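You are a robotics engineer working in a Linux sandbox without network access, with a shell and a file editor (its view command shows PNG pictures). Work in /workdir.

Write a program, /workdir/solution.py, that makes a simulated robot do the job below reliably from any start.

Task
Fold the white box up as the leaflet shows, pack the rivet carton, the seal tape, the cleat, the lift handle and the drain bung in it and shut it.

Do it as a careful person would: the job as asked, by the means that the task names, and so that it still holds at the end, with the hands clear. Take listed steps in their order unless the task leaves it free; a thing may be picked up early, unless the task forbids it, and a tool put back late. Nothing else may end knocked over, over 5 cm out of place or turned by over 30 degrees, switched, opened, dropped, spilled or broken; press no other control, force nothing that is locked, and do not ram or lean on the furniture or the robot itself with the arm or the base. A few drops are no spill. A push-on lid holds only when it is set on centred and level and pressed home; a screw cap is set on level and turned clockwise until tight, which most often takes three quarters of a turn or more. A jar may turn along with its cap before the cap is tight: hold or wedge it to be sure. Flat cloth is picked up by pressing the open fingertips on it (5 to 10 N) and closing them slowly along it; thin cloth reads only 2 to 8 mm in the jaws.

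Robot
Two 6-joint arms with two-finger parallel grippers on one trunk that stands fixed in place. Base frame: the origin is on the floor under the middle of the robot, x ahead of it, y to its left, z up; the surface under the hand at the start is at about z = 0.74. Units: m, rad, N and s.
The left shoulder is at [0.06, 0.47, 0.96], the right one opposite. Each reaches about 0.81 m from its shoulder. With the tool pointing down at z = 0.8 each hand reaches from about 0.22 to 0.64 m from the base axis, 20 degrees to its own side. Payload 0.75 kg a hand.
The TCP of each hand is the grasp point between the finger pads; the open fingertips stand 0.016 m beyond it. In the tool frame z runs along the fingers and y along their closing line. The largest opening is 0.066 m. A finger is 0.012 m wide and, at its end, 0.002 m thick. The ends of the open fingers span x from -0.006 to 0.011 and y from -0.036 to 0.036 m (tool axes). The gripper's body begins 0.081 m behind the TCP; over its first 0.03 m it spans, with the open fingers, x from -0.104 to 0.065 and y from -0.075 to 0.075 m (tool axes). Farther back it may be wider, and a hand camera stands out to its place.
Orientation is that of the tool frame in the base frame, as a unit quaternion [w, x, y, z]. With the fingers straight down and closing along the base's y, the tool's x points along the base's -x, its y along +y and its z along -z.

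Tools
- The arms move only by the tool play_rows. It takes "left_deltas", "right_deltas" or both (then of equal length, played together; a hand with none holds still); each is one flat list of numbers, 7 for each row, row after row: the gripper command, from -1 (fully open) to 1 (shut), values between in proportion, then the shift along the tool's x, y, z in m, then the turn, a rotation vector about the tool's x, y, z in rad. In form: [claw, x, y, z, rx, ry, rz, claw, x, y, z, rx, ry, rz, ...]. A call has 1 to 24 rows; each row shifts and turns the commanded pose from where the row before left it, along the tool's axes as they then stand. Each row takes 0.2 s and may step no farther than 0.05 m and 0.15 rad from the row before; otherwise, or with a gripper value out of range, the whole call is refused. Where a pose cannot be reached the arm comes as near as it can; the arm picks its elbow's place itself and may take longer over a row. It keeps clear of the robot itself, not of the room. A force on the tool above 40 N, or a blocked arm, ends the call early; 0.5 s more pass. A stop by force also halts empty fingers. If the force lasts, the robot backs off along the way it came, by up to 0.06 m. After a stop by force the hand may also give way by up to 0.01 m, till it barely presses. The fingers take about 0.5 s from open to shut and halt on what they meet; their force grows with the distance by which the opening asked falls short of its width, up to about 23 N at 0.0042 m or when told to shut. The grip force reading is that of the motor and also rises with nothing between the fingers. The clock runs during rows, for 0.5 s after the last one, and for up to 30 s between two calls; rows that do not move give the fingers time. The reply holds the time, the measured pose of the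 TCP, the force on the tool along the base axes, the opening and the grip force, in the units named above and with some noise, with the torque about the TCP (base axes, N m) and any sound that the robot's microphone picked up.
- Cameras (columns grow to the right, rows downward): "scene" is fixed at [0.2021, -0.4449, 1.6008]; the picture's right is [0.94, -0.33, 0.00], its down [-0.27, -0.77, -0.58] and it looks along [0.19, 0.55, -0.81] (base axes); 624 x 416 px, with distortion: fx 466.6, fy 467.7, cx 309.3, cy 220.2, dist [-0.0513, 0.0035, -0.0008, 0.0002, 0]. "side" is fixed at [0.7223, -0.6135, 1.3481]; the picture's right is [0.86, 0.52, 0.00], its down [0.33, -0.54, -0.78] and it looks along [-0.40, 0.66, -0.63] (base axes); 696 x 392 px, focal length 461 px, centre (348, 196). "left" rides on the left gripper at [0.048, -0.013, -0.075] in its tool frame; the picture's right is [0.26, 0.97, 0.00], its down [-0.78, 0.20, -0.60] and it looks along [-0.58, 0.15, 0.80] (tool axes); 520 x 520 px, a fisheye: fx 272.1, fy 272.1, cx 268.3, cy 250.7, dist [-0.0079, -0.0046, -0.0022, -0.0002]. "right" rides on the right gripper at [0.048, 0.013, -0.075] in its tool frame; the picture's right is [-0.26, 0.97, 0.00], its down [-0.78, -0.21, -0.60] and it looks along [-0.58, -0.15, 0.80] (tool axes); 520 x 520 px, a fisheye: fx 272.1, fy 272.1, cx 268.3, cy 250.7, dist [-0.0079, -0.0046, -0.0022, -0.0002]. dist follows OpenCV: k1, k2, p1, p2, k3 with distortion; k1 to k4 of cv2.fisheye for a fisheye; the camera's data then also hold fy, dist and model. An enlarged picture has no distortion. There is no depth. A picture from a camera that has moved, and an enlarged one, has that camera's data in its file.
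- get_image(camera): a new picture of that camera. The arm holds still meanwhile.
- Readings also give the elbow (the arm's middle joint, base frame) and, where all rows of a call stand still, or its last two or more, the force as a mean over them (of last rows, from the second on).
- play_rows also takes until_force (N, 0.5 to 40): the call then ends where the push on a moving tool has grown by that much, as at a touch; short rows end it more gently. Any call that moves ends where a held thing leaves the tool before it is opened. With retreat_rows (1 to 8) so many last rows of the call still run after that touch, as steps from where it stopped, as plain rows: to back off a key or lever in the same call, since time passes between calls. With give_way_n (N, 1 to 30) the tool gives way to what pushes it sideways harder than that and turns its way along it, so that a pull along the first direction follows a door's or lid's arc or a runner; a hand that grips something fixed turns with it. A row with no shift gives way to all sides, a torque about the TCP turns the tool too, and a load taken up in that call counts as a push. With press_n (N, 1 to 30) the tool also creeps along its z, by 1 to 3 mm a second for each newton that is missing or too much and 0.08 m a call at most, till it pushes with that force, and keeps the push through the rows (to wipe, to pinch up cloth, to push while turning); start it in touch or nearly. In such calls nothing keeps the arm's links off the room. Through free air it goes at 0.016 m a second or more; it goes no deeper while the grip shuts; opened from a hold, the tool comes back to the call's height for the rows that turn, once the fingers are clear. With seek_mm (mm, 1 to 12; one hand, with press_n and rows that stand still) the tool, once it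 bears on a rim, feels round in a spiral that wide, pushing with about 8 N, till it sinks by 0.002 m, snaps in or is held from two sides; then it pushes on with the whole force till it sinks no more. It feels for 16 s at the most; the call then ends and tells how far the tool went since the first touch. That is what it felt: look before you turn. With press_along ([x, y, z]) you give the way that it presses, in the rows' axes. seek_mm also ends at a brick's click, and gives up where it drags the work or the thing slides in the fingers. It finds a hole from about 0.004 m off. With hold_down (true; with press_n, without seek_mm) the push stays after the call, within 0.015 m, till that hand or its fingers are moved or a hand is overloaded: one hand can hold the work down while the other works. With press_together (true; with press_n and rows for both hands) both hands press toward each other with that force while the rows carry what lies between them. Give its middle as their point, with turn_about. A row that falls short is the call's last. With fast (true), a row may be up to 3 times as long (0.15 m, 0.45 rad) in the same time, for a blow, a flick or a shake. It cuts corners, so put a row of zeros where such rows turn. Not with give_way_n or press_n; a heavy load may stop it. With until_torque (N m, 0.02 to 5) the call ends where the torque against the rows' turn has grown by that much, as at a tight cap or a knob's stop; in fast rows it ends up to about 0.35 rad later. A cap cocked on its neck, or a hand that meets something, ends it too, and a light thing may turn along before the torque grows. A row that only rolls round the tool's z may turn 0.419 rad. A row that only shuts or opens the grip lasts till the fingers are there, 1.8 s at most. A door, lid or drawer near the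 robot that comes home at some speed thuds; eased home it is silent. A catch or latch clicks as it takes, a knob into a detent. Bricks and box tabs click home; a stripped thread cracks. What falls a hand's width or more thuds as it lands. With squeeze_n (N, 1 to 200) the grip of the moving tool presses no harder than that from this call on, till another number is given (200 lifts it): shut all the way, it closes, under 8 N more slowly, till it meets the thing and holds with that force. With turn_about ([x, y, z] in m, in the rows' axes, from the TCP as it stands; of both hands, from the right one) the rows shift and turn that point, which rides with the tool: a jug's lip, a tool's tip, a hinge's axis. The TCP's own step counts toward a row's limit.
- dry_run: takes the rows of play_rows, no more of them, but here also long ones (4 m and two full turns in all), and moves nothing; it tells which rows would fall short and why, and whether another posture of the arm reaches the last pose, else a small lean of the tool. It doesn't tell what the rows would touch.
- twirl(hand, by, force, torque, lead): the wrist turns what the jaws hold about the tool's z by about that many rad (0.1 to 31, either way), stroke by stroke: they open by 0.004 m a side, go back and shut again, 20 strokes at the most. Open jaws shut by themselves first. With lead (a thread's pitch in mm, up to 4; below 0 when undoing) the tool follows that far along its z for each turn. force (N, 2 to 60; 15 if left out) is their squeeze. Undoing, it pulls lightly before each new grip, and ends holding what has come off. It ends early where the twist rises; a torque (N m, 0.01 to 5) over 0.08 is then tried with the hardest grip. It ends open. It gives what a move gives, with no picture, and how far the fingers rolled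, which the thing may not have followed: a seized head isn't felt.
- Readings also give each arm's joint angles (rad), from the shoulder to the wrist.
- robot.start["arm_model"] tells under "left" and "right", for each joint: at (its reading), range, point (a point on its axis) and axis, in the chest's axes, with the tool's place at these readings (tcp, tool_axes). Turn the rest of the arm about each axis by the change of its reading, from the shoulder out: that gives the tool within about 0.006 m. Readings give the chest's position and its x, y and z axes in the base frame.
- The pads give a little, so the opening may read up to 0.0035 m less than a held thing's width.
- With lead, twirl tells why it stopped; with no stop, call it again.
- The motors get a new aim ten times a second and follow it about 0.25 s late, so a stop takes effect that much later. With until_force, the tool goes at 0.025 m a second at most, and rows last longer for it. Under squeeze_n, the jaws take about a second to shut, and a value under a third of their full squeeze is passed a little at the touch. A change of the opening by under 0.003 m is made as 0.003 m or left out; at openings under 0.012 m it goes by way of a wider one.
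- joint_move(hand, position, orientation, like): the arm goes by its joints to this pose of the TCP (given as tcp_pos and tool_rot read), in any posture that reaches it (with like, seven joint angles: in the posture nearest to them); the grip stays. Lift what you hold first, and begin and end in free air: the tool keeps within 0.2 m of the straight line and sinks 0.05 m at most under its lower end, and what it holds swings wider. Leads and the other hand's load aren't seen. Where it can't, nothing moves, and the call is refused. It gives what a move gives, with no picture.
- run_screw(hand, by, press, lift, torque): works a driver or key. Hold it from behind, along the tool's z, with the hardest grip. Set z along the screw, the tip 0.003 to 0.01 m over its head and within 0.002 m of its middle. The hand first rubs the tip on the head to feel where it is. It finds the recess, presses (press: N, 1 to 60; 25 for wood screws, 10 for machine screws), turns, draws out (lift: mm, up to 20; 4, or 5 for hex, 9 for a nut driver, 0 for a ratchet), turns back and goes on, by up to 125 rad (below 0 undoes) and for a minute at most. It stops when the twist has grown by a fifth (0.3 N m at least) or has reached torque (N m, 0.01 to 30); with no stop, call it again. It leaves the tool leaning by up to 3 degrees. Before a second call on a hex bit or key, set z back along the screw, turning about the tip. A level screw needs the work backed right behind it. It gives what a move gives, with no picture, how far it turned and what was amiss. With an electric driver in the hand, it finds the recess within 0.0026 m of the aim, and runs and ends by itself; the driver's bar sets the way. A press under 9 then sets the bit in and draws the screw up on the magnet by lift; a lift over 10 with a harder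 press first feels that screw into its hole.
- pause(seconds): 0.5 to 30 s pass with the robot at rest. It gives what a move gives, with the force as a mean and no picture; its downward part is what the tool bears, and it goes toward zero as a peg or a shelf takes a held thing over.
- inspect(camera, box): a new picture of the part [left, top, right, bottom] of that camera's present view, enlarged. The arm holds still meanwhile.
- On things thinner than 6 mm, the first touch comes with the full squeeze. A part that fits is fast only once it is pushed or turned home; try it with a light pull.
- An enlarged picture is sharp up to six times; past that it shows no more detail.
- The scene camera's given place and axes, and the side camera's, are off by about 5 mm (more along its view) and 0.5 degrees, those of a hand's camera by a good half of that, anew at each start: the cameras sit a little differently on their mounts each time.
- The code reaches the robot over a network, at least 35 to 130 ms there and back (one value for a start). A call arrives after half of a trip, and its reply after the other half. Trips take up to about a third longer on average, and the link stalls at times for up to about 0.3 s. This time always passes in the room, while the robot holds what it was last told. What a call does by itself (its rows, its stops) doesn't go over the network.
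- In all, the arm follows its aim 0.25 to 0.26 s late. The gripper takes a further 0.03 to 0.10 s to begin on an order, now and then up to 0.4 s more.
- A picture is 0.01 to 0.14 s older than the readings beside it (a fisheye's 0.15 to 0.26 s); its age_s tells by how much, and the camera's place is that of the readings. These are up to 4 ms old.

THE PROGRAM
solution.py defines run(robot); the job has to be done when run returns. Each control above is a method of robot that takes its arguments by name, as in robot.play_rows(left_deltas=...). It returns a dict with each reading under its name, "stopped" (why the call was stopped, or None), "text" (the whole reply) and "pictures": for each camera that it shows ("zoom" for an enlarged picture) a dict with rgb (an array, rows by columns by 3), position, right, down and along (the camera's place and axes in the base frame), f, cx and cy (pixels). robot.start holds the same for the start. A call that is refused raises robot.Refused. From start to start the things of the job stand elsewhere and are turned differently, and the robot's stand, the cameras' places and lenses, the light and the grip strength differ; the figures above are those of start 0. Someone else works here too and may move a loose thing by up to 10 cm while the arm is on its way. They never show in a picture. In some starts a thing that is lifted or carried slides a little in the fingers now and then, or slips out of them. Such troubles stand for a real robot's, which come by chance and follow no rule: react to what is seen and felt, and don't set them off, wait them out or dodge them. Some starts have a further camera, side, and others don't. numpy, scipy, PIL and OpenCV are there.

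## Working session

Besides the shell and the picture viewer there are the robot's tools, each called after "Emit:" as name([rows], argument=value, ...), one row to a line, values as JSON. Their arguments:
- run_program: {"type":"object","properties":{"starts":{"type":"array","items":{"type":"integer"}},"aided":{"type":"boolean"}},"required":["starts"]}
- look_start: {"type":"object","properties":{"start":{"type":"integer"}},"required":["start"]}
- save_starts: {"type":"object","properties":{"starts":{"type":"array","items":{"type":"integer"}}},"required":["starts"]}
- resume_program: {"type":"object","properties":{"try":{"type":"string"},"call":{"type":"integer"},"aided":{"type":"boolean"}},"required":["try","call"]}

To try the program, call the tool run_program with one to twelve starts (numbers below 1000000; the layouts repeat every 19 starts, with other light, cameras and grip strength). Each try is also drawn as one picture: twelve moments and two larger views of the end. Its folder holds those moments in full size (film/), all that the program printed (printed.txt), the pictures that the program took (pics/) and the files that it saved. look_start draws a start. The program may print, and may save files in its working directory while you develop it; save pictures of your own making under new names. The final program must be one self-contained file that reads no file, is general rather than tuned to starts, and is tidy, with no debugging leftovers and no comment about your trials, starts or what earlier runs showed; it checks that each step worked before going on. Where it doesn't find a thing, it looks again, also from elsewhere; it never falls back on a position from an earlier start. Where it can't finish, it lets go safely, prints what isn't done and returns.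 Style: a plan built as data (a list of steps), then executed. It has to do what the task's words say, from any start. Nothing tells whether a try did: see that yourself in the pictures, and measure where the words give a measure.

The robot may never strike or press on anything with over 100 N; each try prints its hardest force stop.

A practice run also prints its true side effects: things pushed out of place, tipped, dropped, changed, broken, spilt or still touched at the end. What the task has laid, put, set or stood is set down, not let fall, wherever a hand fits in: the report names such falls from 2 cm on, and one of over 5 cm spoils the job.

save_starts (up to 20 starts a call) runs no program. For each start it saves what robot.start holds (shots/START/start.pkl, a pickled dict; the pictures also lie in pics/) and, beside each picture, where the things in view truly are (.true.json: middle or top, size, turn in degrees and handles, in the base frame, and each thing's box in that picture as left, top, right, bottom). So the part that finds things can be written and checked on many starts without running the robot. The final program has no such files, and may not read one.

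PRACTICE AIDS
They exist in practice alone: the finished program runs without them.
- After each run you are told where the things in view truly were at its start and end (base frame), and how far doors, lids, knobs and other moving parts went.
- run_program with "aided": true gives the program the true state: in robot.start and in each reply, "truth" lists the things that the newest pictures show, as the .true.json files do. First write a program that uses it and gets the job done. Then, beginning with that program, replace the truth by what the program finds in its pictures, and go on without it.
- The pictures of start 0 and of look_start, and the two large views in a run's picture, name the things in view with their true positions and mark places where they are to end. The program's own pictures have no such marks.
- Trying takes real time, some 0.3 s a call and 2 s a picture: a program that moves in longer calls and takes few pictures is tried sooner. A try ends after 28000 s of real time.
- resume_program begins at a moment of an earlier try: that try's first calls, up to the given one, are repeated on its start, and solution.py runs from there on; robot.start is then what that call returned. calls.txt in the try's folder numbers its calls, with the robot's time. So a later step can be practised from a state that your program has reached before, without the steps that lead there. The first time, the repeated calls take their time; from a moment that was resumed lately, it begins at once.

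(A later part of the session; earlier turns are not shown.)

```bash
cd /workdir && wc -l dev/*.py solution.py && bash dev/f.sh dev/job.py raise_front roll_front lock_front
```

```text
    16 dev/all.py
   189 dev/base.py
   127 dev/body.py
    24 dev/body0.py
    27 dev/cal0.py
   116 dev/devtools.py
    35 dev/dry.py
    20 dev/e1.py
     5 dev/e10.py
    27 dev/e11.py
    12 dev/e12.py
    12 dev/e13.py
     4 dev/e14.py
    25 dev/e15.py
    25 dev/e15_works.py
    12 dev/e16.py
    20 dev/e2.py
    13 dev/e3.py
    16 dev/e4.py
    22 dev/e5.py
    16 dev/e6.py
    36 dev/e7.py
    30 dev/e8.py
    20 dev/e9.py
    26 dev/ed.py
    21 dev/evs.py
    20 dev/evt.py
    28 dev/evw.py
    16 dev/fing0.py
    46 dev/fing1.py
    57 dev/flatfit.py
    13 dev/geo0.py
   651 dev/job.py
   311 dev/job_old.py
    18 dev/kin0.py
    14 dev/load.py
     6 dev/mk.py
    14 dev/mont.py
   254 dev/moves.py
    17 dev/off.py
    51 dev/packing.py
    11 dev/poses.py
    10 dev/q0.py
    21 dev/rect0.py
     9 dev/rewatch.py
   229 dev/rig.py
    12 dev/sag0.py
    32 dev/sag1.py
    16 dev/sag2.py
    13 dev/sag3.py
    35 dev/simple.py
    18 dev/t_top.py
    23 dev/t_vis.py
   132 dev/things.py
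     8 dev/tips.py
     8 dev/tscan.py
   463 dev/vision.py
    39 dev/vt.py
    18 dev/world.py
    21 dev/x1.py
  2230 solution.py
  5760 totalTraceback (most recent call last):
  File "<stdin>", line 2, in <module>
FileNotFoundError: [Errno 2] No such file or directory: '/workdir/dev/dev/job.py.py'
```

```bash
cd /workdir && bash dev/f.sh dev/moves.py wall_roll roll_path wall_pinch ridge_press; cat dev/f.sh dev/t.sh dev/p.sh; ls runs | tail -12
```

```text
# f.sh FILE NAME... : print functions
python3 - "$@" <<'P'
import re,sys
s=open(f'/workdir/dev/{sys.argv[1]}.py').read()
for fn in sys.argv[2:]:
    ind=re.search(rf'^( *)(def|class) {fn}\b',s,re.M).group(1)
    print(re.search(rf'^{ind}(def|class) {fn}\b.*?(?=\n+ {{0,{len(ind)}}}[^ \n]|\n*\Z)',s,re.S|re.M).group())
P
# t.sh RUNPREFIX : troubles only
for d in runs/$1*; do echo "# ${d#runs/} $(grep '== snap' $d/out.txt | tail -2 | head -1 | cut -c9-)"; grep -E "TROUBLE|Error|File|\?\?|!!" $d/out.txt | grep -v "click\|(left hand): the held thing left" | grep -vE "\(-[0-6], " | sed -E 's/^ *//; s/ +/ /g; s/\(the readings.*//' | cut -c1-${W:-140}; done
# p.sh DIR [from-call] : compact log
awk -v f=${2:-0} '{n=0; for(i=1;i<=NF&&!n;i++) if($i ~ /^[0-9]+$/) n=$i; if($1=="place"||$1=="plan") n=last; last=n; if(n>=f) print}' $(ls -d runs/$1* | head -1)/out.txt | sed -E 's/^ *//; s/ +/ /g; s/\[ /[/g; s/== snap/==/; s/\[.stopped in row ([0-9]+) \((l|r)[a-z]* hand\): the held thing left.*/LEFT \2\1/; s/ t=[0-9.]+$//; s/\(the readings.*//' | cut -c1-${W:-170}
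085_start28
086_start132
087_start132
088_start209
088_start213
088_start214
088_start216
088_start218
088_start220
088_start221
088_start226
088_start227Traceback (most recent call last):
  File "<stdin>", line 2, in <module>
FileNotFoundError: [Errno 2] No such file or directory: '/workdir/dev/dev/moves.py.py'
```

```bash
cd /workdir && bash dev/f.sh job raise_front roll_front lock_front; bash dev/f.sh moves wall_roll roll_path wall_pinch ridge_press
```

```text
    def raise_front(self):
        """Lift the box by a side, get a finger under the front wall, press the floor down and push the wall up."""
        rig = self.rig
        if self.box["front"] < 40:
            self.make_room(lambda box: [{"left": side_grip(box, 1), "right": wall_lift(box, 25, 64, -17)},
                                        {"left": floor_pin(box), "right": [wall_lift(box, a) for a in (25, 60, 100)]}])
            side = side_grip(self.box, 1)
            self.park("right")
            self.go("left", backed(side, 0.05, 0.034))
            self.take("left", side, 0.034)
            self.go("right", wall_lift(self.box, 25, 64, -17))
            rig.move(left=side.but(UP * 0.06))
            rig.move(right=[wall_lift(self.box, 25, 30, -17), wall_lift(self.box, 25)])
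            rig.move(left=side.but(UP * 0.02))
            self.let_go("left", 0.03, 0.05)
            self.press(left=floor_pin(self.box))
            self.box = self.box.copy({"front": 16, "top": 8, "inner": 6})
            self.watch("left", shift=0.03, loose={"front": (0, 40)})
            require(self.box["front"] > 8, "the finger is not under the front wall")
            rig.move(speed=0.06, rest=18, right=[wall_lift(self.box, a) for a in range(30, 101, 10)])
            rig.move(right=[wall_lift(self.box, a) for a in range(90, 20, -15)] + [wall_lift(self.box, 25, 50, 15)])
            self.box = self.box.copy({"front": 52, "top": 0, "inner": 0})
            self.lift("left", by=0.08)
            self.watch("left", loose={"front": (0, 90)})
        require(self.box["front"] > 38, "the front wall does not stay up")
    def roll_front(self):
        """Lead the inner wall over the top, pinch the double wall shut and ease off, so that the tabs find their slots."""
        rig = self.rig
        if self.box["front"] < 80:
            self.make_room(lambda box: [{"left": floor_pin(box), "right": roll_path(box)[:1] + roll_path(box)[1::5]},
                                        {"right": [wall_pinch(box, 5, 15, 30), wall_pinch(box, -12, 35, 36)]}])
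            self.press(left=floor_pin(self.box))
            self.go("right", roll_path(self.box)[0])
            self.watch("left")
            rig.move(speed=0.05, right=roll_path(self.box))
            self.box = self.box.copy({"front": 52, "top": 56, "inner": 36})
            rig.move(right=rig.goal["right"].but(push=(0, 0, 0)))
            rig.settle("right", 0.002, (0, 0, 1), 2)
            show("rolled", "right"), peek(0, -60, 0.13)
            self.lift("left", by=0.1)
            self.park("left")
            rig.move(right=[wall_pinch(self.box, 5, 15, 32).but(0.005 * UP), wall_pinch(self.box, -12, 35, 34)])
            rig.settle("right", 0.003, tries=2)
            show("tilted", "right"), peek(0, -60, 0.13)
            rig.move(rest=5, right=wall_pinch(self.box, -12, 35, 0))
            show("shut", "right"), peek(0, -60, 0.13)
            require(rig.gap("right") < 0.016, "the double wall did not shut")
            rig.move(rest=2, right=wall_pinch(self.box, -5, 35, 0).but(push=-8 * UP))
            for squeeze in (12, 8, 5, 3):
                rig.move(rest=6, squeeze=squeeze, right=rig.goal["right"])
            self.box = self.box.copy({"front": 90, "top": 81, "inner": 99})
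            self.let_go("right", 0.04, 0.09)
            self.watch("right", shift=0.02, loose={"front": (30, 95)})
        require(self.box["front"] > 80, "the front wall sprang back")
    def lock_front(self):
        """Press the wall's top till both tabs have clicked, and then press it level."""
        def press_ridge(u, force):
            self.press(**self.rig.roomiest({"left": ridge_press(self.box, u, tilt, force)} for tilt in (4, 12, 20)))
            show("ridge", "left"), peek(0, -60, 0.13)

        self.roll_front()
        self.park("right")
        for press in ((0, 9), (-55, 14), (50, 14), (0, 24)):
            if self.rig.clicks < 2:
                press_ridge(*press)
        require(self.rig.clicks >= 2, "the tabs did not click")
        press_ridge(0, 19)
        self.box.lock()
        self.park("left")
def wall_roll(box, angle, slack):
    """The far finger leads the inner wall over the top, through angle in all; the near one stays outside the wall."""
    up, v = polar(6.9, min(angle, 90)) + polar(37, angle) + polar(1.5 + 2.5 * (angle < 60), angle - 90)
    tilt = np.interp(angle, [100, 160], [25, 17])
    gap = min(max(v + np.interp(angle, [90, 180], [slack, 8]), 30 * (angle < 90)) / np.cos(np.radians(tilt)), 65)
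    push = -UP * np.interp(angle, [40, 90, 150], [0, 5, 8])
    return at(box, (0, -76.5 + v, 50.6 + up), lean(tilt, 90), 180, gap, push, finger=90)
def roll_path(box):
    """From well behind the leaning front wall till the inner wall hangs down inside.

    Where the inner wall is bent over already, it is the near finger that rights the front wall."""
    bent = max(box["top"] + box["inner"], 0)
    start, slack, short = (bent, 18, 12) if bent < 60 else (min(bent - 10, 90), 0, 0)
    upright = wall_roll(box, start, slack).but(push=(0, 0, 0))
    rising = [upright.but(p=swung(box, "front", upright, a).p) for a in np.linspace(min(box["front"], 60) - 112, -short, 5)]
    return ([rising[0].but(box.t[:3, :3] @ [0, -0.02, 0.028])] + rising
            + [wall_roll(box, a, slack) for a in np.linspace(start, 155, 11)])
def wall_pinch(box, tilt, aside, gap):
    """The jaws slantwise over the double wall, so that shutting them lifts the inner wall's foot."""
    z = rx(np.radians(tilt)) @ lean(aside, 0)
    return at(box, (-3, -70 + 0.3 * min(tilt, 0), 7 + 0.1 * aside + 0.2 * abs(tilt)), z, 180, gap)
def ridge_press(box, u, tilt, force):
    return pin(box, u, -70, tilt, -90, force, 40, 0).but(UP * 0.05)
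```

```bash
cd /workdir && cat dev/rig.py
```

```text
# ---------------------------------------------------------------- moving the soft arms
TIP = pose([0.003, 0.0, 0.016], np.eye(3))
FRICTION = np.array([0.005, 0.0125, 0.007, 0.0015, 0.001, 0.0045])
COMPLIANCE = 1 / np.array([250.0, 265.0, 227.0, 40.0, 40.0, 20.0])
OPEN = 0.066


def sag(hand, q):
    """How far the arm's own weight pulls each joint from its aim."""
    t, p, a = chain(hand, q)
    upper, fore, along, across = (np.cross(v, -UP) @ a.T for v in (p[2] - p[1], p[3] - p[2], t[:3, 2], t[:3, 0]))
    outer = fore + 0.06 * along
    return np.array([0, 42.6 * upper[1] + 38.1 * outer[1], 26.6 * outer[2], 11.6 * along[3] - 2.1 * across[3],
                     8.8 * along[4] - 0.9 * across[4], 0]) / 1000


def aim(z, y=None, x=None):
    """Tool axes with the fingers along z and the closing line (or the camera's side) towards y (or x)."""
    z = unit(z)
    x = unit(np.cross(y, z)) if x is None else unit(x - z * (z @ x))
    return np.column_stack([x, np.cross(z, x), z])


class Goal:
    """Where the fingertips are to be, how far open, and with what force they push on the work."""

    def __init__(self, p, r, gap=None, push=(0, 0, 0)):
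        self.p, self.r, self.gap, self.push = np.array(p, float), np.array(r), gap, np.array(push, float)

    def but(self, by=(0, 0, 0), **new):
        return Goal(**{"p": self.p + by, "r": self.r, "gap": self.gap, "push": self.push, **new})

    def towards(self, other, s):
        return Goal(self.p + s * (other.p - self.p), self.r @ rotm(s * rotv(self.r.T @ other.r)),
                    self.gap + s * (other.gap - self.gap), self.push + s * (other.push - self.push))


class Trouble(Exception):
    """A step did not work."""


def require(condition, otherwise):
    if not condition:
        raise Trouble(otherwise)


class Rig:
    """The robot with its calibration: takes true fingertip goals, gives true poses and pictures."""

    def __init__(self, robot):
        self.robot, self.reply = robot, robot.start
        self.cal, self.ground = Calibration(robot.start), Ground()
        self.lenses = {name: Camera(pic) for name, pic in robot.start["pictures"].items()}
        self.aims, self.goal, self.slide = {}, {}, {}
        self.clicks, self.lost_at = 0, None
        self.trim = {h: np.zeros(3) for h in HANDS}
        for h in HANDS:
            q = self.joints(h)
            self.aims[h], self.goal[h], self.slide[h] = fk(h, q - sag(h, q)), self.here(h), np.zeros(6)
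            if np.linalg.norm(rotv(DOWN @ self.aims[h][:3, :3])) < 0.03:
                self.aims[h][:3, :3] = DOWN

    def joints(self, hand):
        return ik(hand, read_pose(self.reply, hand))

    def tip(self, hand):
        return self.cal.tool(hand, self.joints(hand)) @ TIP

    def gap(self, hand):
        return self.reply[hand + "_grip_width"]

    def here(self, hand):
        t = self.tip(hand)
        return Goal(t[:3, 3], t[:3, :3], self.goal[hand].gap if hand in self.goal else self.gap(hand))

    def miss(self, hand):
        return self.goal[hand].p - self.tip(hand)[:3, 3]

    def joints_for(self, hand, goal):
        return self.cal.joints(hand, pose(goal.p, goal.r) @ inv(TIP))

    def rooms(self, **goals):
        arms = {h: (self.joints_for(h, g), OPEN if g.gap is None else g.gap) for h, g in goals.items()}
        out = rooms(self.ground, arms)
        for h, goal in goals.items():
            if out[h + " joints"] < -0.015:
                out[h + " joints"] -= np.linalg.norm((self.cal.tool(h, arms[h][0]) @ TIP)[:3, 3] - goal.p)
        return out

    def room(self, **paths):
        """The least spare room while the hands go through these goals together."""
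        paths = {h: p if isinstance(p, list) else [p] for h, p in paths.items()}
        for h, path in paths.items():
            if np.abs(np.diff([self.joints_for(h, g) for g in path], axis=0)).max(initial=0) > 3:
                return -0.05
        return min(min(self.rooms(**{h: p[min(k, len(p) - 1)] for h, p in paths.items()}).values())
                   for k in range(max(map(len, paths.values()))))

    def row(self, hand, goal, last_q):
        """One row towards a goal, allowing for the joints' sag, friction and give."""
        q = self.joints_for(hand, goal.but(self.trim[hand]))
        self.slide[hand] = np.clip(self.slide[hand] + (q - last_q) / 0.003, -1, 1)
        load = COMPLIANCE * (goal.push @ jacobian(hand, q)[:3])
        step = inv(self.aims[hand]) @ fk(hand, q - sag(hand, q) + FRICTION * self.slide[hand] + load)
        shift, turn = step[:3, 3], rotv(step[:3, :3])
        shift, turn = shift / max(1, np.linalg.norm(shift) / 0.049), turn / max(1, np.linalg.norm(turn) / 0.149)
        self.aims[hand] = self.aims[hand] @ pose(shift, rotm(turn))
        return [float(np.clip(1 - 2 * goal.gap / OPEN, -1, 1)), *shift.tolist(), *turn.tolist()], q

    def move(self, speed=0.1, rest=0, trims=None, squeeze=200, **paths):
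        """Lead the hands through their goals together."""
        todo = self.stations({h: p if isinstance(p, list) else [p] for h, p in paths.items()}, speed)
        todo += todo[-1:] * rest
        q = {h: self.joints_for(h, self.goal[h].but(self.trim[h])) for h in paths}
        for h in paths:
            angles = np.array([q[h]] + [self.joints_for(h, station[h]) for station in todo])
            if np.abs(np.diff(angles, axis=0)).max() > 2:
                raise Trouble(f"the {h} wrist cannot turn that far")
        self.guard(todo)
        self.trim.update(trims or {})
        while todo:
            rows, done = {h + "_deltas": [] for h in paths}, min(len(todo), 24)
            for station, h in itertools.product(todo[:done], paths):
                row, q[h] = self.row(h, station[h], q[h])
                rows[h + "_deltas"] += row
            self.reply = self.robot.play_rows(squeeze_n=squeeze, **rows)
            self.clicks += self.reply["text"].count("click")
            stop = self.reply["stopped"] or "out of reach" in self.reply["text"] and "a hand could not reach"
            if stop:
                for h in paths:
                    self.aims[h], self.goal[h] = fk(h, self.joints(h) - sag(h, self.joints(h))), self.here(h)
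                if "left the tool" not in stop:
                    raise Trouble(stop)
                self.lost_at = self.goal[h].p
                done = int(re.search(r"row (\d+)|$", stop).group(1) or done)
            self.goal.update(todo[done - 1])
            todo = todo[done:]

    def past_deck(self, hand, goal):
        """The goal, moved ahead as far as it takes to clear the robot's deck."""
        return goal.but([max(-self.rooms(**{hand: goal})[hand + " deck"], 0), 0, 0])

    def way(self, hand, a, b):
        """Goals from a to b along which the joints turn evenly, and the height changes evenly."""
        qa, qb = self.joints_for(hand, a), self.joints_for(hand, b)
        n = 1 + int(max(np.linalg.norm(b.p - a.p) / 0.033, np.linalg.norm((qb - qa)[3:]) / 0.12))
        tips = [self.cal.tool(hand, qa + (qb - qa) * k / n) @ TIP for k in range(1, n)]
        return [Goal([*t[:2, 3], z], t[:3, :3], b.gap) for t, z in zip(tips, np.linspace(a.p[2], b.p[2], n + 1)[1:])] + [b]

    def travel(self, hand, goal, clear, below=0.0, squeeze=200):
        """Go up, over what is in the way (the balls clear, by below more) and down to a goal in free air."""
        start, other = self.goal[hand].but(push=(0, 0, 0)), OTHER[hand]
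        best = (-1, None)
        for height in TABLE + below + np.array([0.05, 0.09, 0.13, 0.18, 0.24]):
            a, b = (self.past_deck(hand, g.but(UP * max(height - g.p[2], 0))) for g in (start, goal))
            way = self.way(hand, a, b)
            room = min(self.room(**{hand: way[::2], other: self.goal[other]}), min(
                min(apart(body(hand, self.joints_for(hand, g), OPEN), clear) - 0.025, g.p[2] - TABLE - 0.03) - below
                for g in way[::2]))
            if room > best[0] + 0.002:
                best = room, [a] + way + [goal]
            if room > 0.004:
                break
        self.move(speed=0.2, rest=1, squeeze=squeeze, **{hand: best[1]})
        self.learn_trim(hand)

    def settle(self, hand, within=0.001, axes=(1, 1, 1), tries=4, squeeze=200):
        """Trim the aim till the free fingertips are at their goal."""
        for _ in range(tries):
            miss = self.miss(hand) * axes
            if np.linalg.norm(miss) < within:
                return
            self.move(trims={hand: np.clip(self.trim[hand] + 0.7 * miss, -0.02, 0.02)}, squeeze=squeeze,
                      **{hand: self.goal[hand]})

    def learn_trim(self, hand):
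        self.trim[hand] = self.trim[hand] + 0.4 * self.miss(hand)

    def look(self, name, at=None, radius=None):
        """A calibrated picture, enlarged to a ball round a point if one is given."""
        q, lens = self.joints(name) if name in HANDS else None, self.lenses[name]
        t = self.cal.camera(name, q, lens.t)
        if at is None:
            pic = self.robot.get_image(camera=name)["pictures"][name]
        else:
            size = np.array(lens.rgb.shape[1::-1])
            u = np.clip(lens.lens((at - t[:3, 3]) @ t[:3, :3]), 10, size - 10)
            k = lens.f[0] * radius / np.linalg.norm(at - t[:3, 3])
            part = np.r_[np.maximum(u - k, 0), np.minimum(u + k, size)]
            pic = self.robot.inspect(camera=name, box=[int(v) for v in part])["pictures"]["zoom"]
        return self.place(View(pic, name, q))

    def place(self, view):
        view.t, view.mount = self.cal.camera(view.name, view.q, self.lenses[view.name].t), self.cal.mount.get(view.name)
        return view

    def roomiest(self, options, enough=0.005):
        """The first of the options (paths by hand) that has room enough, else the one with most."""
        best = (-1, None)
        for paths in options:
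            best = max(best, (self.room(**paths), paths), key=first)
            if best[0] > enough:
                break
        return best[1]

    def wait(self, seconds):
        for _ in range(int(np.ceil(seconds / 30))):
            self.reply = self.robot.pause(seconds=max(float(seconds / np.ceil(seconds / 30)), 0.5))

    def stations(self, paths, speed):
        """The hands' goals row by row; a hand whose list is shorter waits at its last."""
        out = [{h: self.goal[h] for h in paths}]
        for k in range(max(map(len, paths.values()))):
            ends = {h: path[min(k, len(path) - 1)] for h, path in paths.items()}
            legs = {h: (out[-1][h], g.but(gap=out[-1][h].gap if g.gap is None else g.gap)) for h, g in ends.items()}
            n = int(np.ceil(max(max(np.linalg.norm(b.p - a.p) / (0.2 * speed), np.linalg.norm(b.push - a.push) / 6,
                                    np.linalg.norm(rotv(a.r.T @ b.r)) / 0.13, 1) for a, b in legs.values())))
            out += [{h: a.towards(b, j / n) for h, (a, b) in legs.items()} for j in range(1, n + 1)]
        return out[1:]

    def guard(self, stations):
        """Refuse a move that would lead into the table, the deck or the other arm."""
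        now = self.rooms(**self.goal)
        for station in stations[::-2]:
            for kind, room in self.rooms(**self.goal | station).items():
                if room < min(TOUCHING.get(kind.split()[-1], -1), now[kind] - 0.002):
                    raise Trouble(f"no room ({kind})")
```

```bash
cd /workdir && cat dev/devtools.py dev/all.py; for s in 214 216 221 213 220; do echo "## $s"; grep -n "== snap" runs/088_start$s/out.txt | head -12 | tail -5; done
```

```text
# ==== development harness (not part of the final program)
import pickle, base64, zlib, time, traceback
np.set_printoptions(precision=1, suppress=True, linewidth=200)
import builtins
_out = open('out.txt', 'w')
def print(*a, **k): builtins.print(*a, **k, file=_out, flush=True)
class Spy:
    def __init__(s, robot): s._r, s.start, s.Refused, s.n, s.log, s.rig = robot, robot.start, robot.Refused, 0, [], None
    def __getattr__(s, name):
        def call(**kw):
            r = getattr(s._r, name)(**kw); s.n += 1
            if name == 'play_rows':
                g = s.rig
                s.log.append(dict(kind='move', n=s.n, hands=[h for h in HANDS if h + '_deltas' in kw], r={k: v for k, v in r.items() if k not in ('pictures', 'truth')},
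                    aims={h: g.aims[h].copy() for h in HANDS}, slide=dict(g.slide), trim=dict(g.trim), goal={h: dict(vars(g.goal[h])) for h in HANDS}))
                odd = [l for l in r['text'].split('\n') if not l.startswith(('time', 'left_', 'right_', 'chest', 'left joints', 'right joints', 'stops so far'))]
                if odd or r['stopped']: print('  !! call', s.n, odd, r['stopped'])
            s.truth = r.get('truth')
            return r
        return call
_look = Rig.look
def look_logged(self, name, at=None, radius=None):
    v = _look(self, name, at, radius)
    v.n = self.robot.n; cv2.imwrite(f'p{v.n:03d}_{name}.jpg', v.rgb[:, :, ::-1], [1, 97])
    self.robot.log.append(dict(kind='pic', n=self.robot.n, name=name, q=v.q, t=v.t.copy(), given=v.given, f=v.f, c=v.c, model=v.model, dist=v.dist, truth=self.robot.truth,
        tips={h: self.tip(h) for h in HANDS}, gaps={h: self.gap(h) for h in HANDS}, box=(JOB.box.t.copy(), JOB.box.angles.copy()) if getattr(JOB, 'box', None) else None))
    return v
Rig.look = look_logged
JOB = None
def truth_line(est=False, loose=()):
    out = []
    for t in JOB.rig.robot.truth or []:
        if t['name'] == 'white box':
            c = np.array(t['centre']); b = JOB.box
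            out.insert(0, f"off{((c - b.t[:3, 3]) @ rz(b.yaw) * 1000).round().astype(int)[:2]}{t['yaw'] - np.degrees(b.yaw):.0f}" + (f" tilt {t['tilt']}" if t['tilt'] else ''))
        elif 'now' in t and t['name'][10:] in TRUE_NAME:
            n = TRUE_NAME[t['name'][10:]]; wrong = est and abs(JOB.box[n] - t['now']) > 4
            if abs(t['now'] - LAST.get(n, 0)) > (1.2 if n in LID and LAST.get('lid', 0) > 50 else 3) or wrong or n in loose: out.append(f"{short(n)}={t['now']:.0f}" + (f"({JOB.box[n]:.0f})" if wrong else '')); LAST[n] = t['now']
    return ' '.join(out[:1] + sorted(out[1:]))
def snap(tag):
    spy = JOB.rig.robot; JOB.rig.robot = None
    for l in JOB.rig.lenses.values(): l.rgb = np.zeros_like(l.rgb)
    def plain(o):
        if isinstance(o, dict): return {k: plain(v) for k, v in o.items()}
        if isinstance(o, (list, tuple)): return type(o)(plain(v) for v in o)
        if isinstance(o, View): return None
        if type(o).__name__ in globals() and hasattr(o, '__dict__'): return {'__cls': type(o).__name__, **plain(vars(o))}
        return o
    open(f'snap_{spy.n}.pkl', 'wb').write(zlib.compress(pickle.dumps((spy.n, plain(JOB))))); JOB.rig.robot = spy
    print(f'== snap {spy.n} {tag} t={JOB.rig.reply["time"]}')
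def unplain(o):
    if isinstance(o, dict):
        d = {k: unplain(v) for k, v in o.items()}
        if '__cls' in d:
            x = object.__new__(globals()[d.pop('__cls')]); x.__dict__.update(d); return x
        return d
    if isinstance(o, (list, tuple)): return type(o)(unplain(v) for v in o)
    return o
def run(robot):
    global JOB
    spy = Spy(robot)
    if STATE:
        spy.n, d = pickle.loads(zlib.decompress(base64.b64decode(STATE))); JOB = unplain(d); JOB.rig.robot = spy
    else: JOB = Job(spy)
    spy.rig = JOB.rig
    try: experiment(JOB)
    except Exception: print(*[l for l in traceback.format_exc().split("\n") if "~~" not in l and "^^" not in l][-8:], sep="\n")
    pickle.dump(spy.log, open('log.pkl', 'wb')); snap('end')
def show(tag, *hands):
    rig = JOB.rig
    print(rig.robot.n, tag, *[f"| {h[0]} {JOB.local(h)} e{(rig.tip(h)[:3,3]-rig.goal[h].p)@rz(JOB.box.yaw)*1000} F{np.array(rig.reply.get(h+'_mean force',rig.reply[h+'_ft_force']))@rz(JOB.box.yaw)} g{rig.gap(h)*1000:.1f}" for h in hands or HANDS])
def peek(u=0, v=0, r=0.2, cams=('scene',), w=20):
    for c in cams: JOB.rig.look(c, JOB.box.t[:3, 3] + rz(JOB.box.yaw) @ [u, v, w] / 1000, r) if r else JOB.rig.look(c)
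    print('    pic', JOB.rig.robot.n, truth_line())
def true_angle(name):
    for t in JOB.rig.robot.truth or []:
        if t['name'] == 'white box ' + name: return t['now']
    return -1
TRUE_NAME = {'front wall': 'front', 'wall top': 'top', 'inner wall': 'inner', 'back wall': 'back', 'lid': 'lid', 'lid flap': 'flap'}
for a_, b_ in (('left', 'near'), ('right', 'far')):
    TRUE_NAME.update({a_ + ' side': b_, a_ + ' front ear': b_ + ' front ear', a_ + ' back ear': b_ + ' back ear', a_ + ' lid wing': b_ + ' wing'})
def short(n): return ''.join(w[0] for w in n.split()) if ' ' in n else n
LAST = {}
_move = Rig.move
def move_checked(self, speed=0.1, rest=0, trims=None, squeeze=200, **paths):
    P = {h: paths.get(h, self.goal[h]) for h in HANDS}; P = {h: p if isinstance(p, list) else [p] for h, p in P.items()}; worst = (0,)
    for k in range(max(map(len, P.values()))):
        for n, v in self.rooms(**{h: p[min(k, len(p) - 1)] for h, p in P.items()}).items():
            if n.split()[0] in paths or n.startswith('the'): worst = min(worst, (round(v * 1000), n, k))
    if worst[0] < 0: print('  ?? call', self.robot.n + 1, worst, where())
    return _move(self, speed, rest, trims, squeeze, **paths)
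Rig.move = move_checked

def where(): return '>'.join(f.name for f in traceback.extract_stack() if hasattr(Job, f.name))

def why(**paths):
    paths = {h: p if isinstance(p, list) else [p] for h, p in paths.items()}
    return '%d %s@%d' % min((round(v * 1000), n, k) for k in range(max(map(len, paths.values()))) for n, v in JOB.rig.rooms(**{h: p[min(k, len(p) - 1)] for h, p in paths.items()}).items())

def compare(box, views, matched, sought, loose):
    T = [t for e in JOB.rig.robot.log[-len(views):] for t in e.get('truth') or []]
    JOB.rig.robot.truth = list({t['name']: t for t in T}.values()); old, JOB.box = JOB.box, box
    JOB.rig.robot.log[-1]['watch'] = (len(views), loose)
    print('    seen', JOB.rig.robot.n, f'{matched.sum()}/{sought.sum()}', *[f'{short(n)}~{JOB.box[n]:.0f}' for n in loose or ()], truth_line(True, loose or ())); JOB.box = old


def note_thing(thing, score, t):
    T = [x for e in JOB.rig.robot.log for x in e.get('truth') or [] if x['name'] == thing.name][-1:]
    print('    thing', JOB.rig.robot.n, thing.name, f'{score:.2f}', *[f"off{((x['centre'][:2] - t[:2, 3]) * 1000).round().astype(int)}{(x['yaw'] - np.degrees(np.arctan2(t[1, 0], t[0, 0])) + 90) % 180 - 90:.0f} tilt {x['tilt']}" for x in T])


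def note_place(stay, best, paths):
    print('    place', round(stay * 1000), '>', round(best[0] * 1000), (best[1] * [1000, 1000, 57.3]).round(), [why(**p) for p in paths(JOB.box.put(*best[1]))])
Thing.fell = False
def experiment(j):
    j.step = getattr(j, 'step', 0)
    while j.step < min(len(PLAN), UNTIL):
        what, step, args, creases = PLAN[j.step]
        for attempt in range(TRIES):
            try:
                if attempt:
                    j.stand_back()
                    if j.box: j.find_box(creases)
                step(j, *args); break
            except Trouble as e:
                print('  TROUBLE', j.rig.robot.n, what, '-', str(e)[:100], [f.name for f in traceback.extract_tb(e.__traceback__) if hasattr(Job, f.name)])
                if j.box: peek(0, 0, 0.25)
        else: return
        j.step += 1; snap(what)
UNTIL, TRIES = 99, 5
## 214
47:== snap 232 fold the far front ear in t=436.8
52:== snap 248 fold the near front ear in t=477.7
57:== snap 280 raise the front wall t=532.0
68:== snap 314 roll the inner wall over t=594.2
123:== snap 456 end t=800.5
## 216
36:== snap 183 fold the far front ear in t=354.0
38:== snap 201 fold the near front ear in t=391.6
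43:== snap 234 raise the front wall t=448.1
54:== snap 274 roll the inner wall over t=514.8
109:== snap 413 end t=724.6
## 221
36:== snap 188 fold the far front ear in t=352.1
39:== snap 205 fold the near front ear in t=384.5
44:== snap 240 raise the front wall t=441.8
55:== snap 280 roll the inner wall over t=508.0
110:== snap 419 end t=702.7
## 213
44:== snap 227 raise the front wall t=424.9
56:== snap 267 roll the inner wall over t=489.8
59:== snap 274 press the tabs home t=509.8
65:== snap 307 lift the lid off the table t=561.2
68:== snap 321 fold the far wing t=586.0
## 220
48:== snap 235 raise the front wall t=435.8
60:== snap 270 roll the inner wall over t=496.7
63:== snap 277 press the tabs home t=515.7
67:== snap 299 lift the lid off the table t=546.6
70:== snap 314 fold the far wing t=572.7
```

```bash
cd /workdir && for s in 214 216 221 213 218 220 226 227; do echo "## $s"; grep -E "rolled|tilted|shut  |ridge" runs/088_start$s/out.txt | head -5 | sed -E 's/ +/ /g' | cut -c1-220; done
```

```text
## 214
298 rolled | r [ -5.6 -64.6 10.2] e[-5.6 5.4 -1.9] F[-1.3 0.1 0.5] g37.2
302 tilted | r [ -5.3 -72.4 12.9] e[-2.3 1.2 0. ] F[-3.3 -6.3 2. ] g34.4
319 ridge | l [ 0.6 -68.7 54.3] e[0.6 1.3 0.9] F[-3. 3.4 13.9] g39.3
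322 ridge | l [-55.6 -68.1 54. ] e[-0.6 1.9 0.6] F[-2. 3.5 18.9] g39.5
327 ridge | l [ 48.8 -69.9 54.2] e[-1.2 0.1 0.8] F[-2.5 0.7 20.4] g39.3
## 216
256 rolled | r [ -1. -61.9 18.4] e[-1. 8. 6.2] F[1.5 2.5 3.3] g36.5
262 tilted | r [ -1.4 -73.7 14.5] e[ 1.6 -0.1 1.6] F[ 2.8 10.4 -0.5] g32.3
279 ridge | l [ 0. -71.5 54.4] e[ 0. -1.5 1.1] F[ 0.8 -0.7 16.6] g39.2
284 ridge | l [-54.8 -67. 54.1] e[0.2 3. 0.7] F[-1.8 0.3 19.5] g39.2
289 ridge | l [ 49.5 -66.9 53.4] e[-0.5 3.1 -0.7] F[ 0.6 -1.6 17.8] g39.2
## 221
262 rolled | r [ -3.8 -65.4 10.2] e[-3.8 4.6 -2. ] F[ 0.9 1.6 -2.2] g36.8
268 tilted | r [ -1.5 -72.8 16.4] e[1.5 0.8 3.5] F[1.2 1.3 6.3] g34.3
284 ridge | l [ -0.1 -69.3 53.6] e[-0.1 0.7 0.2] F[-0.5 -1.5 16.7] g39.3
287 ridge | l [-54.8 -67.4 54. ] e[0.2 2.6 0.6] F[-0.9 3. 19.7] g39.8
292 ridge | l [ 49.3 -71. 54. ] e[-0.7 -1. 0.6] F[-0.8 -1.3 18.6] g39.3
## 213
249 rolled | r [ -5.5 -63.4 15.2] e[-5.5 6.5 3. ] F[ 0.4 2.3 -2.1] g37.2
255 tilted | r [ -2.4 -72. 16.5] e[0.6 1.6 3.6] F[0.8 1. 6.2] g33.3
271 ridge | l [ -2.5 -66.4 51.1] e[-2.5 3.6 -2.3] F[-2.1 0.2 23.2] g39.3
## 218
279 rolled | r [ -5.7 -64. 12.3] e[-5.7 6. 0.1] F[ 3.9 5.5 -3. ] g36.6
285 tilted | r [ -1.9 -72.5 15.5] e[1.1 1.1 2.6] F[-0.2 -0.7 5.7] g34.2
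303 ridge | l [ 1.4 -67.7 52.3] e[ 1.4 2.3 -1.1] F[-0.1 2.3 21.3] g39.6
## 220
254 rolled | r [ -5.2 -62.3 10.8] e[-5.2 7.6 -1.4] F[-3.6 -2.1 1.6] g36.9
258 tilted | r [ -3.6 -71.8 14.8] e[-0.6 1.8 1.9] F[-4.8 -7. 4.2] g33.3
274 ridge | l [ 0.4 -67.1 51.1] e[ 0.4 2.9 -2.2] F[-0.3 -0.2 21.1] g39.3
## 226
235 rolled | r [ -3.1 -63.8 16.5] e[-3.1 6.2 4.3] F[-3.8 -4.4 3.9] g36.2
241 tilted | r [ -0.5 -73.5 15.4] e[2.5 0.1 2.5] F[ -2.7 -10.4 7.5] g32.9
257 ridge | l [ -1.6 -66. 52. ] e[-1.6 4. -1.4] F[-2.4 1.9 22.3] g39.4
## 227
269 rolled | r [ -3.9 -64.1 12.2] e[-3.9 5.8 0. ] F[-1.4 0.2 -1. ] g37.1
275 tilted | r [ -0.1 -72.7 16.7] e[2.9 0.9 3.8] F[1.6 1.1 5.7] g33.1
290 ridge | l [ -3.2 -67.7 52.2] e[-3.2 2.3 -1.1] F[-1. 5.6 22. ] g39.8
```

```bash
cd /workdir && for s in 214 216 221 213 218 220 226 227; do echo "## $s"; grep -A8 -E "^[0-9]+ rolled" runs/088_start$s/out.txt | head -9 | grep -v "rolled\|tilted\|== snap" | sed -E 's/ +/ /g' | cut -c1-150; done
```

```text
## 214
 pic 299 off[ 1 -3]-0 ffe=90 front=88 inner=51 near=90 nfe=90 top=96
 pic 303 off[ 0 -9]-1 inner=58
304 shut | r [ -2.6 -69.3 18.3] e[0.4 4.3 5.4] F[-1.7 -4.7 5.7] g10.5
 pic 305 off[0 2]-0 tilt 2 inner=110 top=70
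 seen 314 445/666 front~92 off[ 0 -2]-0 ffe=90(85) front=90 inner=108(101) nbe=86(82) near=90(84) nfe=90(82) top=70(83)
319 ridge | l [ 0.6 -68.7 54.3] e[0.6 1.3 0.9] F[-3. 3.4 13.9] g39.3
## 216
 pic 257 off[ 0 -2]-0 ffe=90 front=88 inner=46 near=90 nfe=90 top=92
 pic 263 off[-1 -8]-0 inner=61 top=97
264 shut | r [ -1.6 -72.5 19.5] e[1.4 1.1 6.6] F[1.6 3.7 2.8] g10.7
 pic 265 off[-1 0]-0 tilt 1 inner=110 top=70
 seen 274 548/746 front~91 off[-2 -2]-1 front=90 inner=108(99) nfe=90(85) top=70(81)
279 ridge | l [ 0. -71.5 54.4] e[ 0. -1.5 1.1] F[ 0.8 -0.7 16.6] g39.2
## 221
 pic 263 off[-6 -2]0 ffe=90 front=88 inner=52 near=90 nfe=90 top=96
 pic 269 off[-6 -8]0 far=90 inner=58
270 shut | r [ 0.8 -74. 16. ] e[ 3.8 -0.4 3.1] F[ 0. -0.7 7.5] g11.8
 pic 271 off[-4 -1]0 inner=110 top=70
 seen 280 351/486 front~90 off[-8 -2]-1 front=90 inner=108(98) nfe=90(84) top=70(80)
284 ridge | l [ -0.1 -69.3 53.6] e[-0.1 0.7 0.2] F[-0.5 -1.5 16.7] g39.3
## 213
 pic 250 off[-1 -7]-0 ffe=90 front=88 inner=45 near=90 nfe=90 top=95
 pic 256 off[ 0 -10]-0 far=90 inner=59
257 shut | r [ 0.5 -73.7 15.4] e[ 3.5 -0.1 2.5] F[-0.3 -1.6 7.8] g11.6
 pic 258 off[ 2 -4]1 inner=110 top=70
 !! call 262 ['heard: click, click'] None
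 seen 267 536/871 front~89 off[-1 -4]0 ffe=90(81) front=90 inner=99 top=80
## 218
 pic 280 off[4 0]0 ffe=90 front=88 inner=48 near=90 nfe=90 top=96
 pic 286 off[ 7 -5]0 far=90 inner=59
287 shut | r [ 0.3 -73.8 13.2] e[ 3.3 -0.2 0.3] F[-0.6 -1.7 7.4] g11.7
 pic 288 off[8 3]1 inner=110 top=70
 !! call 293 ['heard: click, click'] None
 ?? call 294 (-1, 'right deck', 3) roll_front>let_go
 seen 297 411/802 front~85 off[3 1]1 front=90(85) inner=99 nbe=86(80) near=90(84) nfe=90(97) top=80
## 220
 pic 255 off[-3 -1]-0 ffe=90 front=88 inner=48 near=90 nfe=90 top=96
 pic 259 off[-2 -7]-0 far=90 inner=60
260 shut | r [ 0.4 -69.3 18.3] e[3.4 4.3 5.4] F[ 0.3 -1.2 5.5] g11.2
 pic 261 off[0 4]1 tilt 1 inner=110 top=70
 !! call 267 ['heard: click, click'] None
 seen 270 543/786 front~90 off[-4 -2]0 front=90 inner=99 nbe=86(80) near=90(82) nfe=90(85) top=80
## 226
 pic 236 off[ 0 -2]0 ffe=90 front=88 inner=48 nfe=90 top=93
 pic 242 off[ 0 -8]-1 inner=60 top=97
243 shut | r [ 0.1 -68.7 18.3] e[3.1 4.9 5.4] F[-1.4 -6.5 7. ] g10.8
 pic 244 off[1 5]0 tilt 1 inner=110 top=70
 !! call 249 ['heard: click, click'] None
 seen 253 556/851 front~89 off[-1 0]-0 front=90 inner=99 top=80
## 227
 pic 270 off[0 4]-0 ffe=90 front=88 inner=48 near=90 nfe=90 top=96
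 pic 276 off[ 3 -2]-0 inner=59
277 shut | r [ 0.7 -72.6 17.4] e[3.7 1. 4.5] F[ 0.6 -1. 7.6] g11.3
 pic 278 off[3 7]-0 inner=111 top=69
 !! call 282 ['heard: click, click'] None
 seen 287 559/857 front~85 off[-2 4]-0 front=90(85) inner=99 top=80
```

```bash
cd /workdir && for d in runs/07[5-9]* runs/06[5-9]* runs/07[0-4]*; do if grep -q -E "^[0-9]+ rolled" $d/out.txt 2>/dev/null; then echo "## ${d#runs/} $(grep -A8 -E "^[0-9]+ rolled" $d/out.txt | head -9 | grep -E "shut|pic|seen|click" | sed -E 's/ +/ /g; s/off\[[^]]*\]-?[0-9]+//; s/(pic|seen) [0-9]+//; s/e\[[^]]*\]//; s/!! call.*click.*/CLICK/; s/[0-9]+ shut \| r//' | tr -d '\n' | sed -E 's/ +/ /g' | cut -c1-200)"; fi; done | tail -24
```

```text
## 076_start206  ffe=90 front=89 inner=61 top=97 far=90 [ 1.2 -78.8 13.8] F[-0.4 -0.5 4.5] g11.6 tilt 1 inner=110 nfe=90 top=70 311/452 front~89 ffe=90(82) front=90 inner=99 nfe=90(85) top=80 CLICK
## 076_start23  ffe=90 front=89 inner=57 near=90 nfe=90 top=97 tilt 1 far=90 inner=53 top=93 [ 4.8 -76.7 18.6] F[0.5 1.4 2.9] g9.7 tilt 3 inner=110 top=70 475/725 front~87 front=90 inner=100 top=79 CLICK
## 076_start44  ffe=90 front=89 inner=57 top=97 nfe=90 [ 1.1 -74.1 18.9] F[1.2 3.3 1.8] g10.3 tilt 3 inner=110 top=70 469/660 front~90 ffe=90(85) front=90 inner=100 top=79 CLICK
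## 076_start65  ffe=90 front=89 inner=58 near=90 nfe=90 top=97 tilt 1 top=93 [ -0.1 -72.5 18.6] F[1. 0.9 3.7] g9.9 tilt 3 inner=110 top=70 CLICK 384/504 front~90 ffe=90(85) front=90 inner=99 nfe=90(85) top=80
## 077_start107  ffe=90 front=89 inner=57 near=90 nfe=90 top=97 far=90 [ 2. -71.8 20.7] F[0.8 1.4 1.4] g9.5 tilt 4 inner=111 top=69 539/709 front~91 ffe=90(80) front=90 inner=102 top=77(82) CLICK
## 078_start107  ffe=90 front=88 inner=68 near=91 nfe=90 top=88 tilt 1 far=89 inner=62 top=84 [ 5. -78. 18.9] F[2.4 4.7 1.4] g9.7 tilt 3 inner=111 top=69 523/710 front~89 ffe=90(80) front=90 inner=100 top=78 CLICK
## 079_start112  ffe=90 front=89 inner=62 near=90 nfe=90 top=97 tilt 3 inner=66 top=74 [ -2.7 -75.9 13.5] F[0.5 5. 2.4] g30.6 tilt 2 inner=122 near=86 top=24 TROUBLE 259 roll the inner wall over - the double wall did
## 079_start132  ffe=90 front=89 inner=58 near=90 nfe=90 top=97 [ -2.2 -76. 12.6] F[3. 3.4 2.4] g12.2 tilt 1 inner=110 top=70 466/644 front~90 front=90 inner=99 nfe=90(85) top=80 CLICK
## 079_start2  ffe=90 front=89 inner=55 near=90 nfe=90 top=97 tilt 2 far=90 inner=50 [ 0.2 -72. 19.6] F[4.7 6.6 2.3] g9.5 tilt 3 inner=111 top=69 489/659 front~92 front=90 inner=100 top=79 CLICK
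## 079_start28  ffe=90 front=89 inner=58 near=90 nfe=90 top=97 tilt 2 inner=50 [ 3.9 -77.2 17.8] F[2.8 5.3 2.2] g9.5 tilt 3 inner=110 top=70 CLICK 415/796 front~85 front=90(85) inner=99 top=80
## 079_start49  ffe=90 front=89 inner=54 near=90 nfe=90 top=97 tilt 1 far=90 inner=49 [ 4.6 -80. 17.8] F[1.4 3.1 1.3] g9.9 tilt 3 inner=110 top=70 CLICK 519/869 front~89 ffe=90(84) front=90 inner=99 top=80
## 079_start70  ffe=90 front=89 inner=59 near=90 nfe=90 top=96 tilt 1 far=90 inner=55 [ 2.2 -74.4 20.8] F[0.3 3.4 2.9] g9.8 tilt 3 inner=110 top=70 407/594 front~89 ffe=90(80) front=90 inner=100 nfe=90(83) top=79 CL
## 079_start90  far=90 ffe=90 front=89 inner=60 nfe=90 top=98 tilt 2 inner=53 near=90 [ 1.4 -74.7 18.1] F[2.3 5.5 3.1] g9.6 tilt 3 inner=110 top=70 320/528 front~88 ffe=90(84) front=90 inner=99 top=80 CLICK
## 068_start1  ffe=90 front=89 inner=58 near=90 nfe=90 top=98 tilt 2 far=90 inner=51 [ 4.2 -75.6 18.6] F[0.7 3.8 2. ] g9.6 tilt 3 inner=110 top=70 522/834 front~84 front=90(84) inner=101 nbe=86(82) near=90(86) top=
## 068_start14  ffe=90 front=89 inner=58 near=90 nfe=90 top=98 tilt 1 far=90 top=93 [ -1.7 -69.6 16.4] F[-0.8 -3.9 5.5] g10.2 tilt 2 inner=110 top=70 320/610 front~88 front=90 inner=100 nfe=90(97) top=79 CLICK
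## 068_start2  front=64 front=42 inner=13 top=26 [ -0.8 -66.2 39.7] F[ 9. 9.5 15.1] g7.9 front=66 inner=1 88/564 front~97 front=40(97) inner=3(97) top=24(79) TROUBLE 296 roll the inner wall over - the box is not se
## 068_start5  ffe=90 front=89 inner=56 near=90 nfe=90 top=98 tilt 1 far=90 inner=49 [ 2.3 -79.9 14. ] F[1.6 3.2 2.8] g11.7 tilt 1 inner=110 top=70 347/473 front~87 front=90 inner=99 nfe=90(85) top=80 CLICK
## 068_start7  ffe=90 front=89 inner=59 near=90 nfe=90 top=98 tilt 1 inner=51 [ 0.3 -75.1 15.4] F[0. 1.1 4.1] g10.6 tilt 2 inner=111 top=69 512/759 front~90 ffe=90(82) front=90 inner=99 top=80 CLICK
## 074_start1  ffe=90 front=89 inner=59 near=90 nfe=90 top=97 tilt 2 inner=51 [ 0.7 -74.6 19.2] F[1.1 4. 1.9] g9.6 tilt 3 back=4 inner=110 top=70 521/868 front~85 back=-0 front=90(85) inner=102 nfe=90(94) top=77(81
## 074_start10  ffe=90 front=89 inner=56 near=90 nfe=90 top=98 far=90 inner=52 [ 2.1 -74.9 20.4] F[0.5 2. 1.3] g9.5 tilt 4 inner=110 top=70 473/649 front~90 front=90 inner=100 top=80 CLICK
## 074_start14  ffe=90 front=89 inner=59 near=90 nfe=90 top=97 tilt 1 far=90 inner=51 [ 4.6 -77.5 18.2] F[0.5 2.1 2.9] g9.9 tilt 3 inner=110 top=70 333/640 front~87 front=90 inner=100 nfe=90(95) top=79 CLICK
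## 074_start2  far=90 ffe=90 front=89 inner=55 nfe=90 top=97 tilt 2 inner=50 near=90 [ 3.3 -75.5 19. ] F[2.6 4.7 2.5] g9.5 tilt 3 inner=109 top=71 376/585 front~92 ffe=90(82) front=90 inner=99 top=80 CLICK
## 074_start3  ffe=90 front=89 inner=59 near=90 nfe=90 top=97 tilt 1 inner=51 [ 0.4 -73.7 19.7] F[3.9 5.6 1.2] g9.6 tilt 3 inner=110 top=70 545/823 front~93 ffe=90(81) front=90 inner=99 top=80 CLICK
## 074_start7  ffe=90 front=89 inner=57 nfe=90 top=98 tilt 2 inner=51 [ 2.1 -77. 19.2] F[1.6 3.7 1. ] g9.8 tilt 4 inner=110 top=70 515/722 front~90 front=90 inner=101 top=78 CLICK
```

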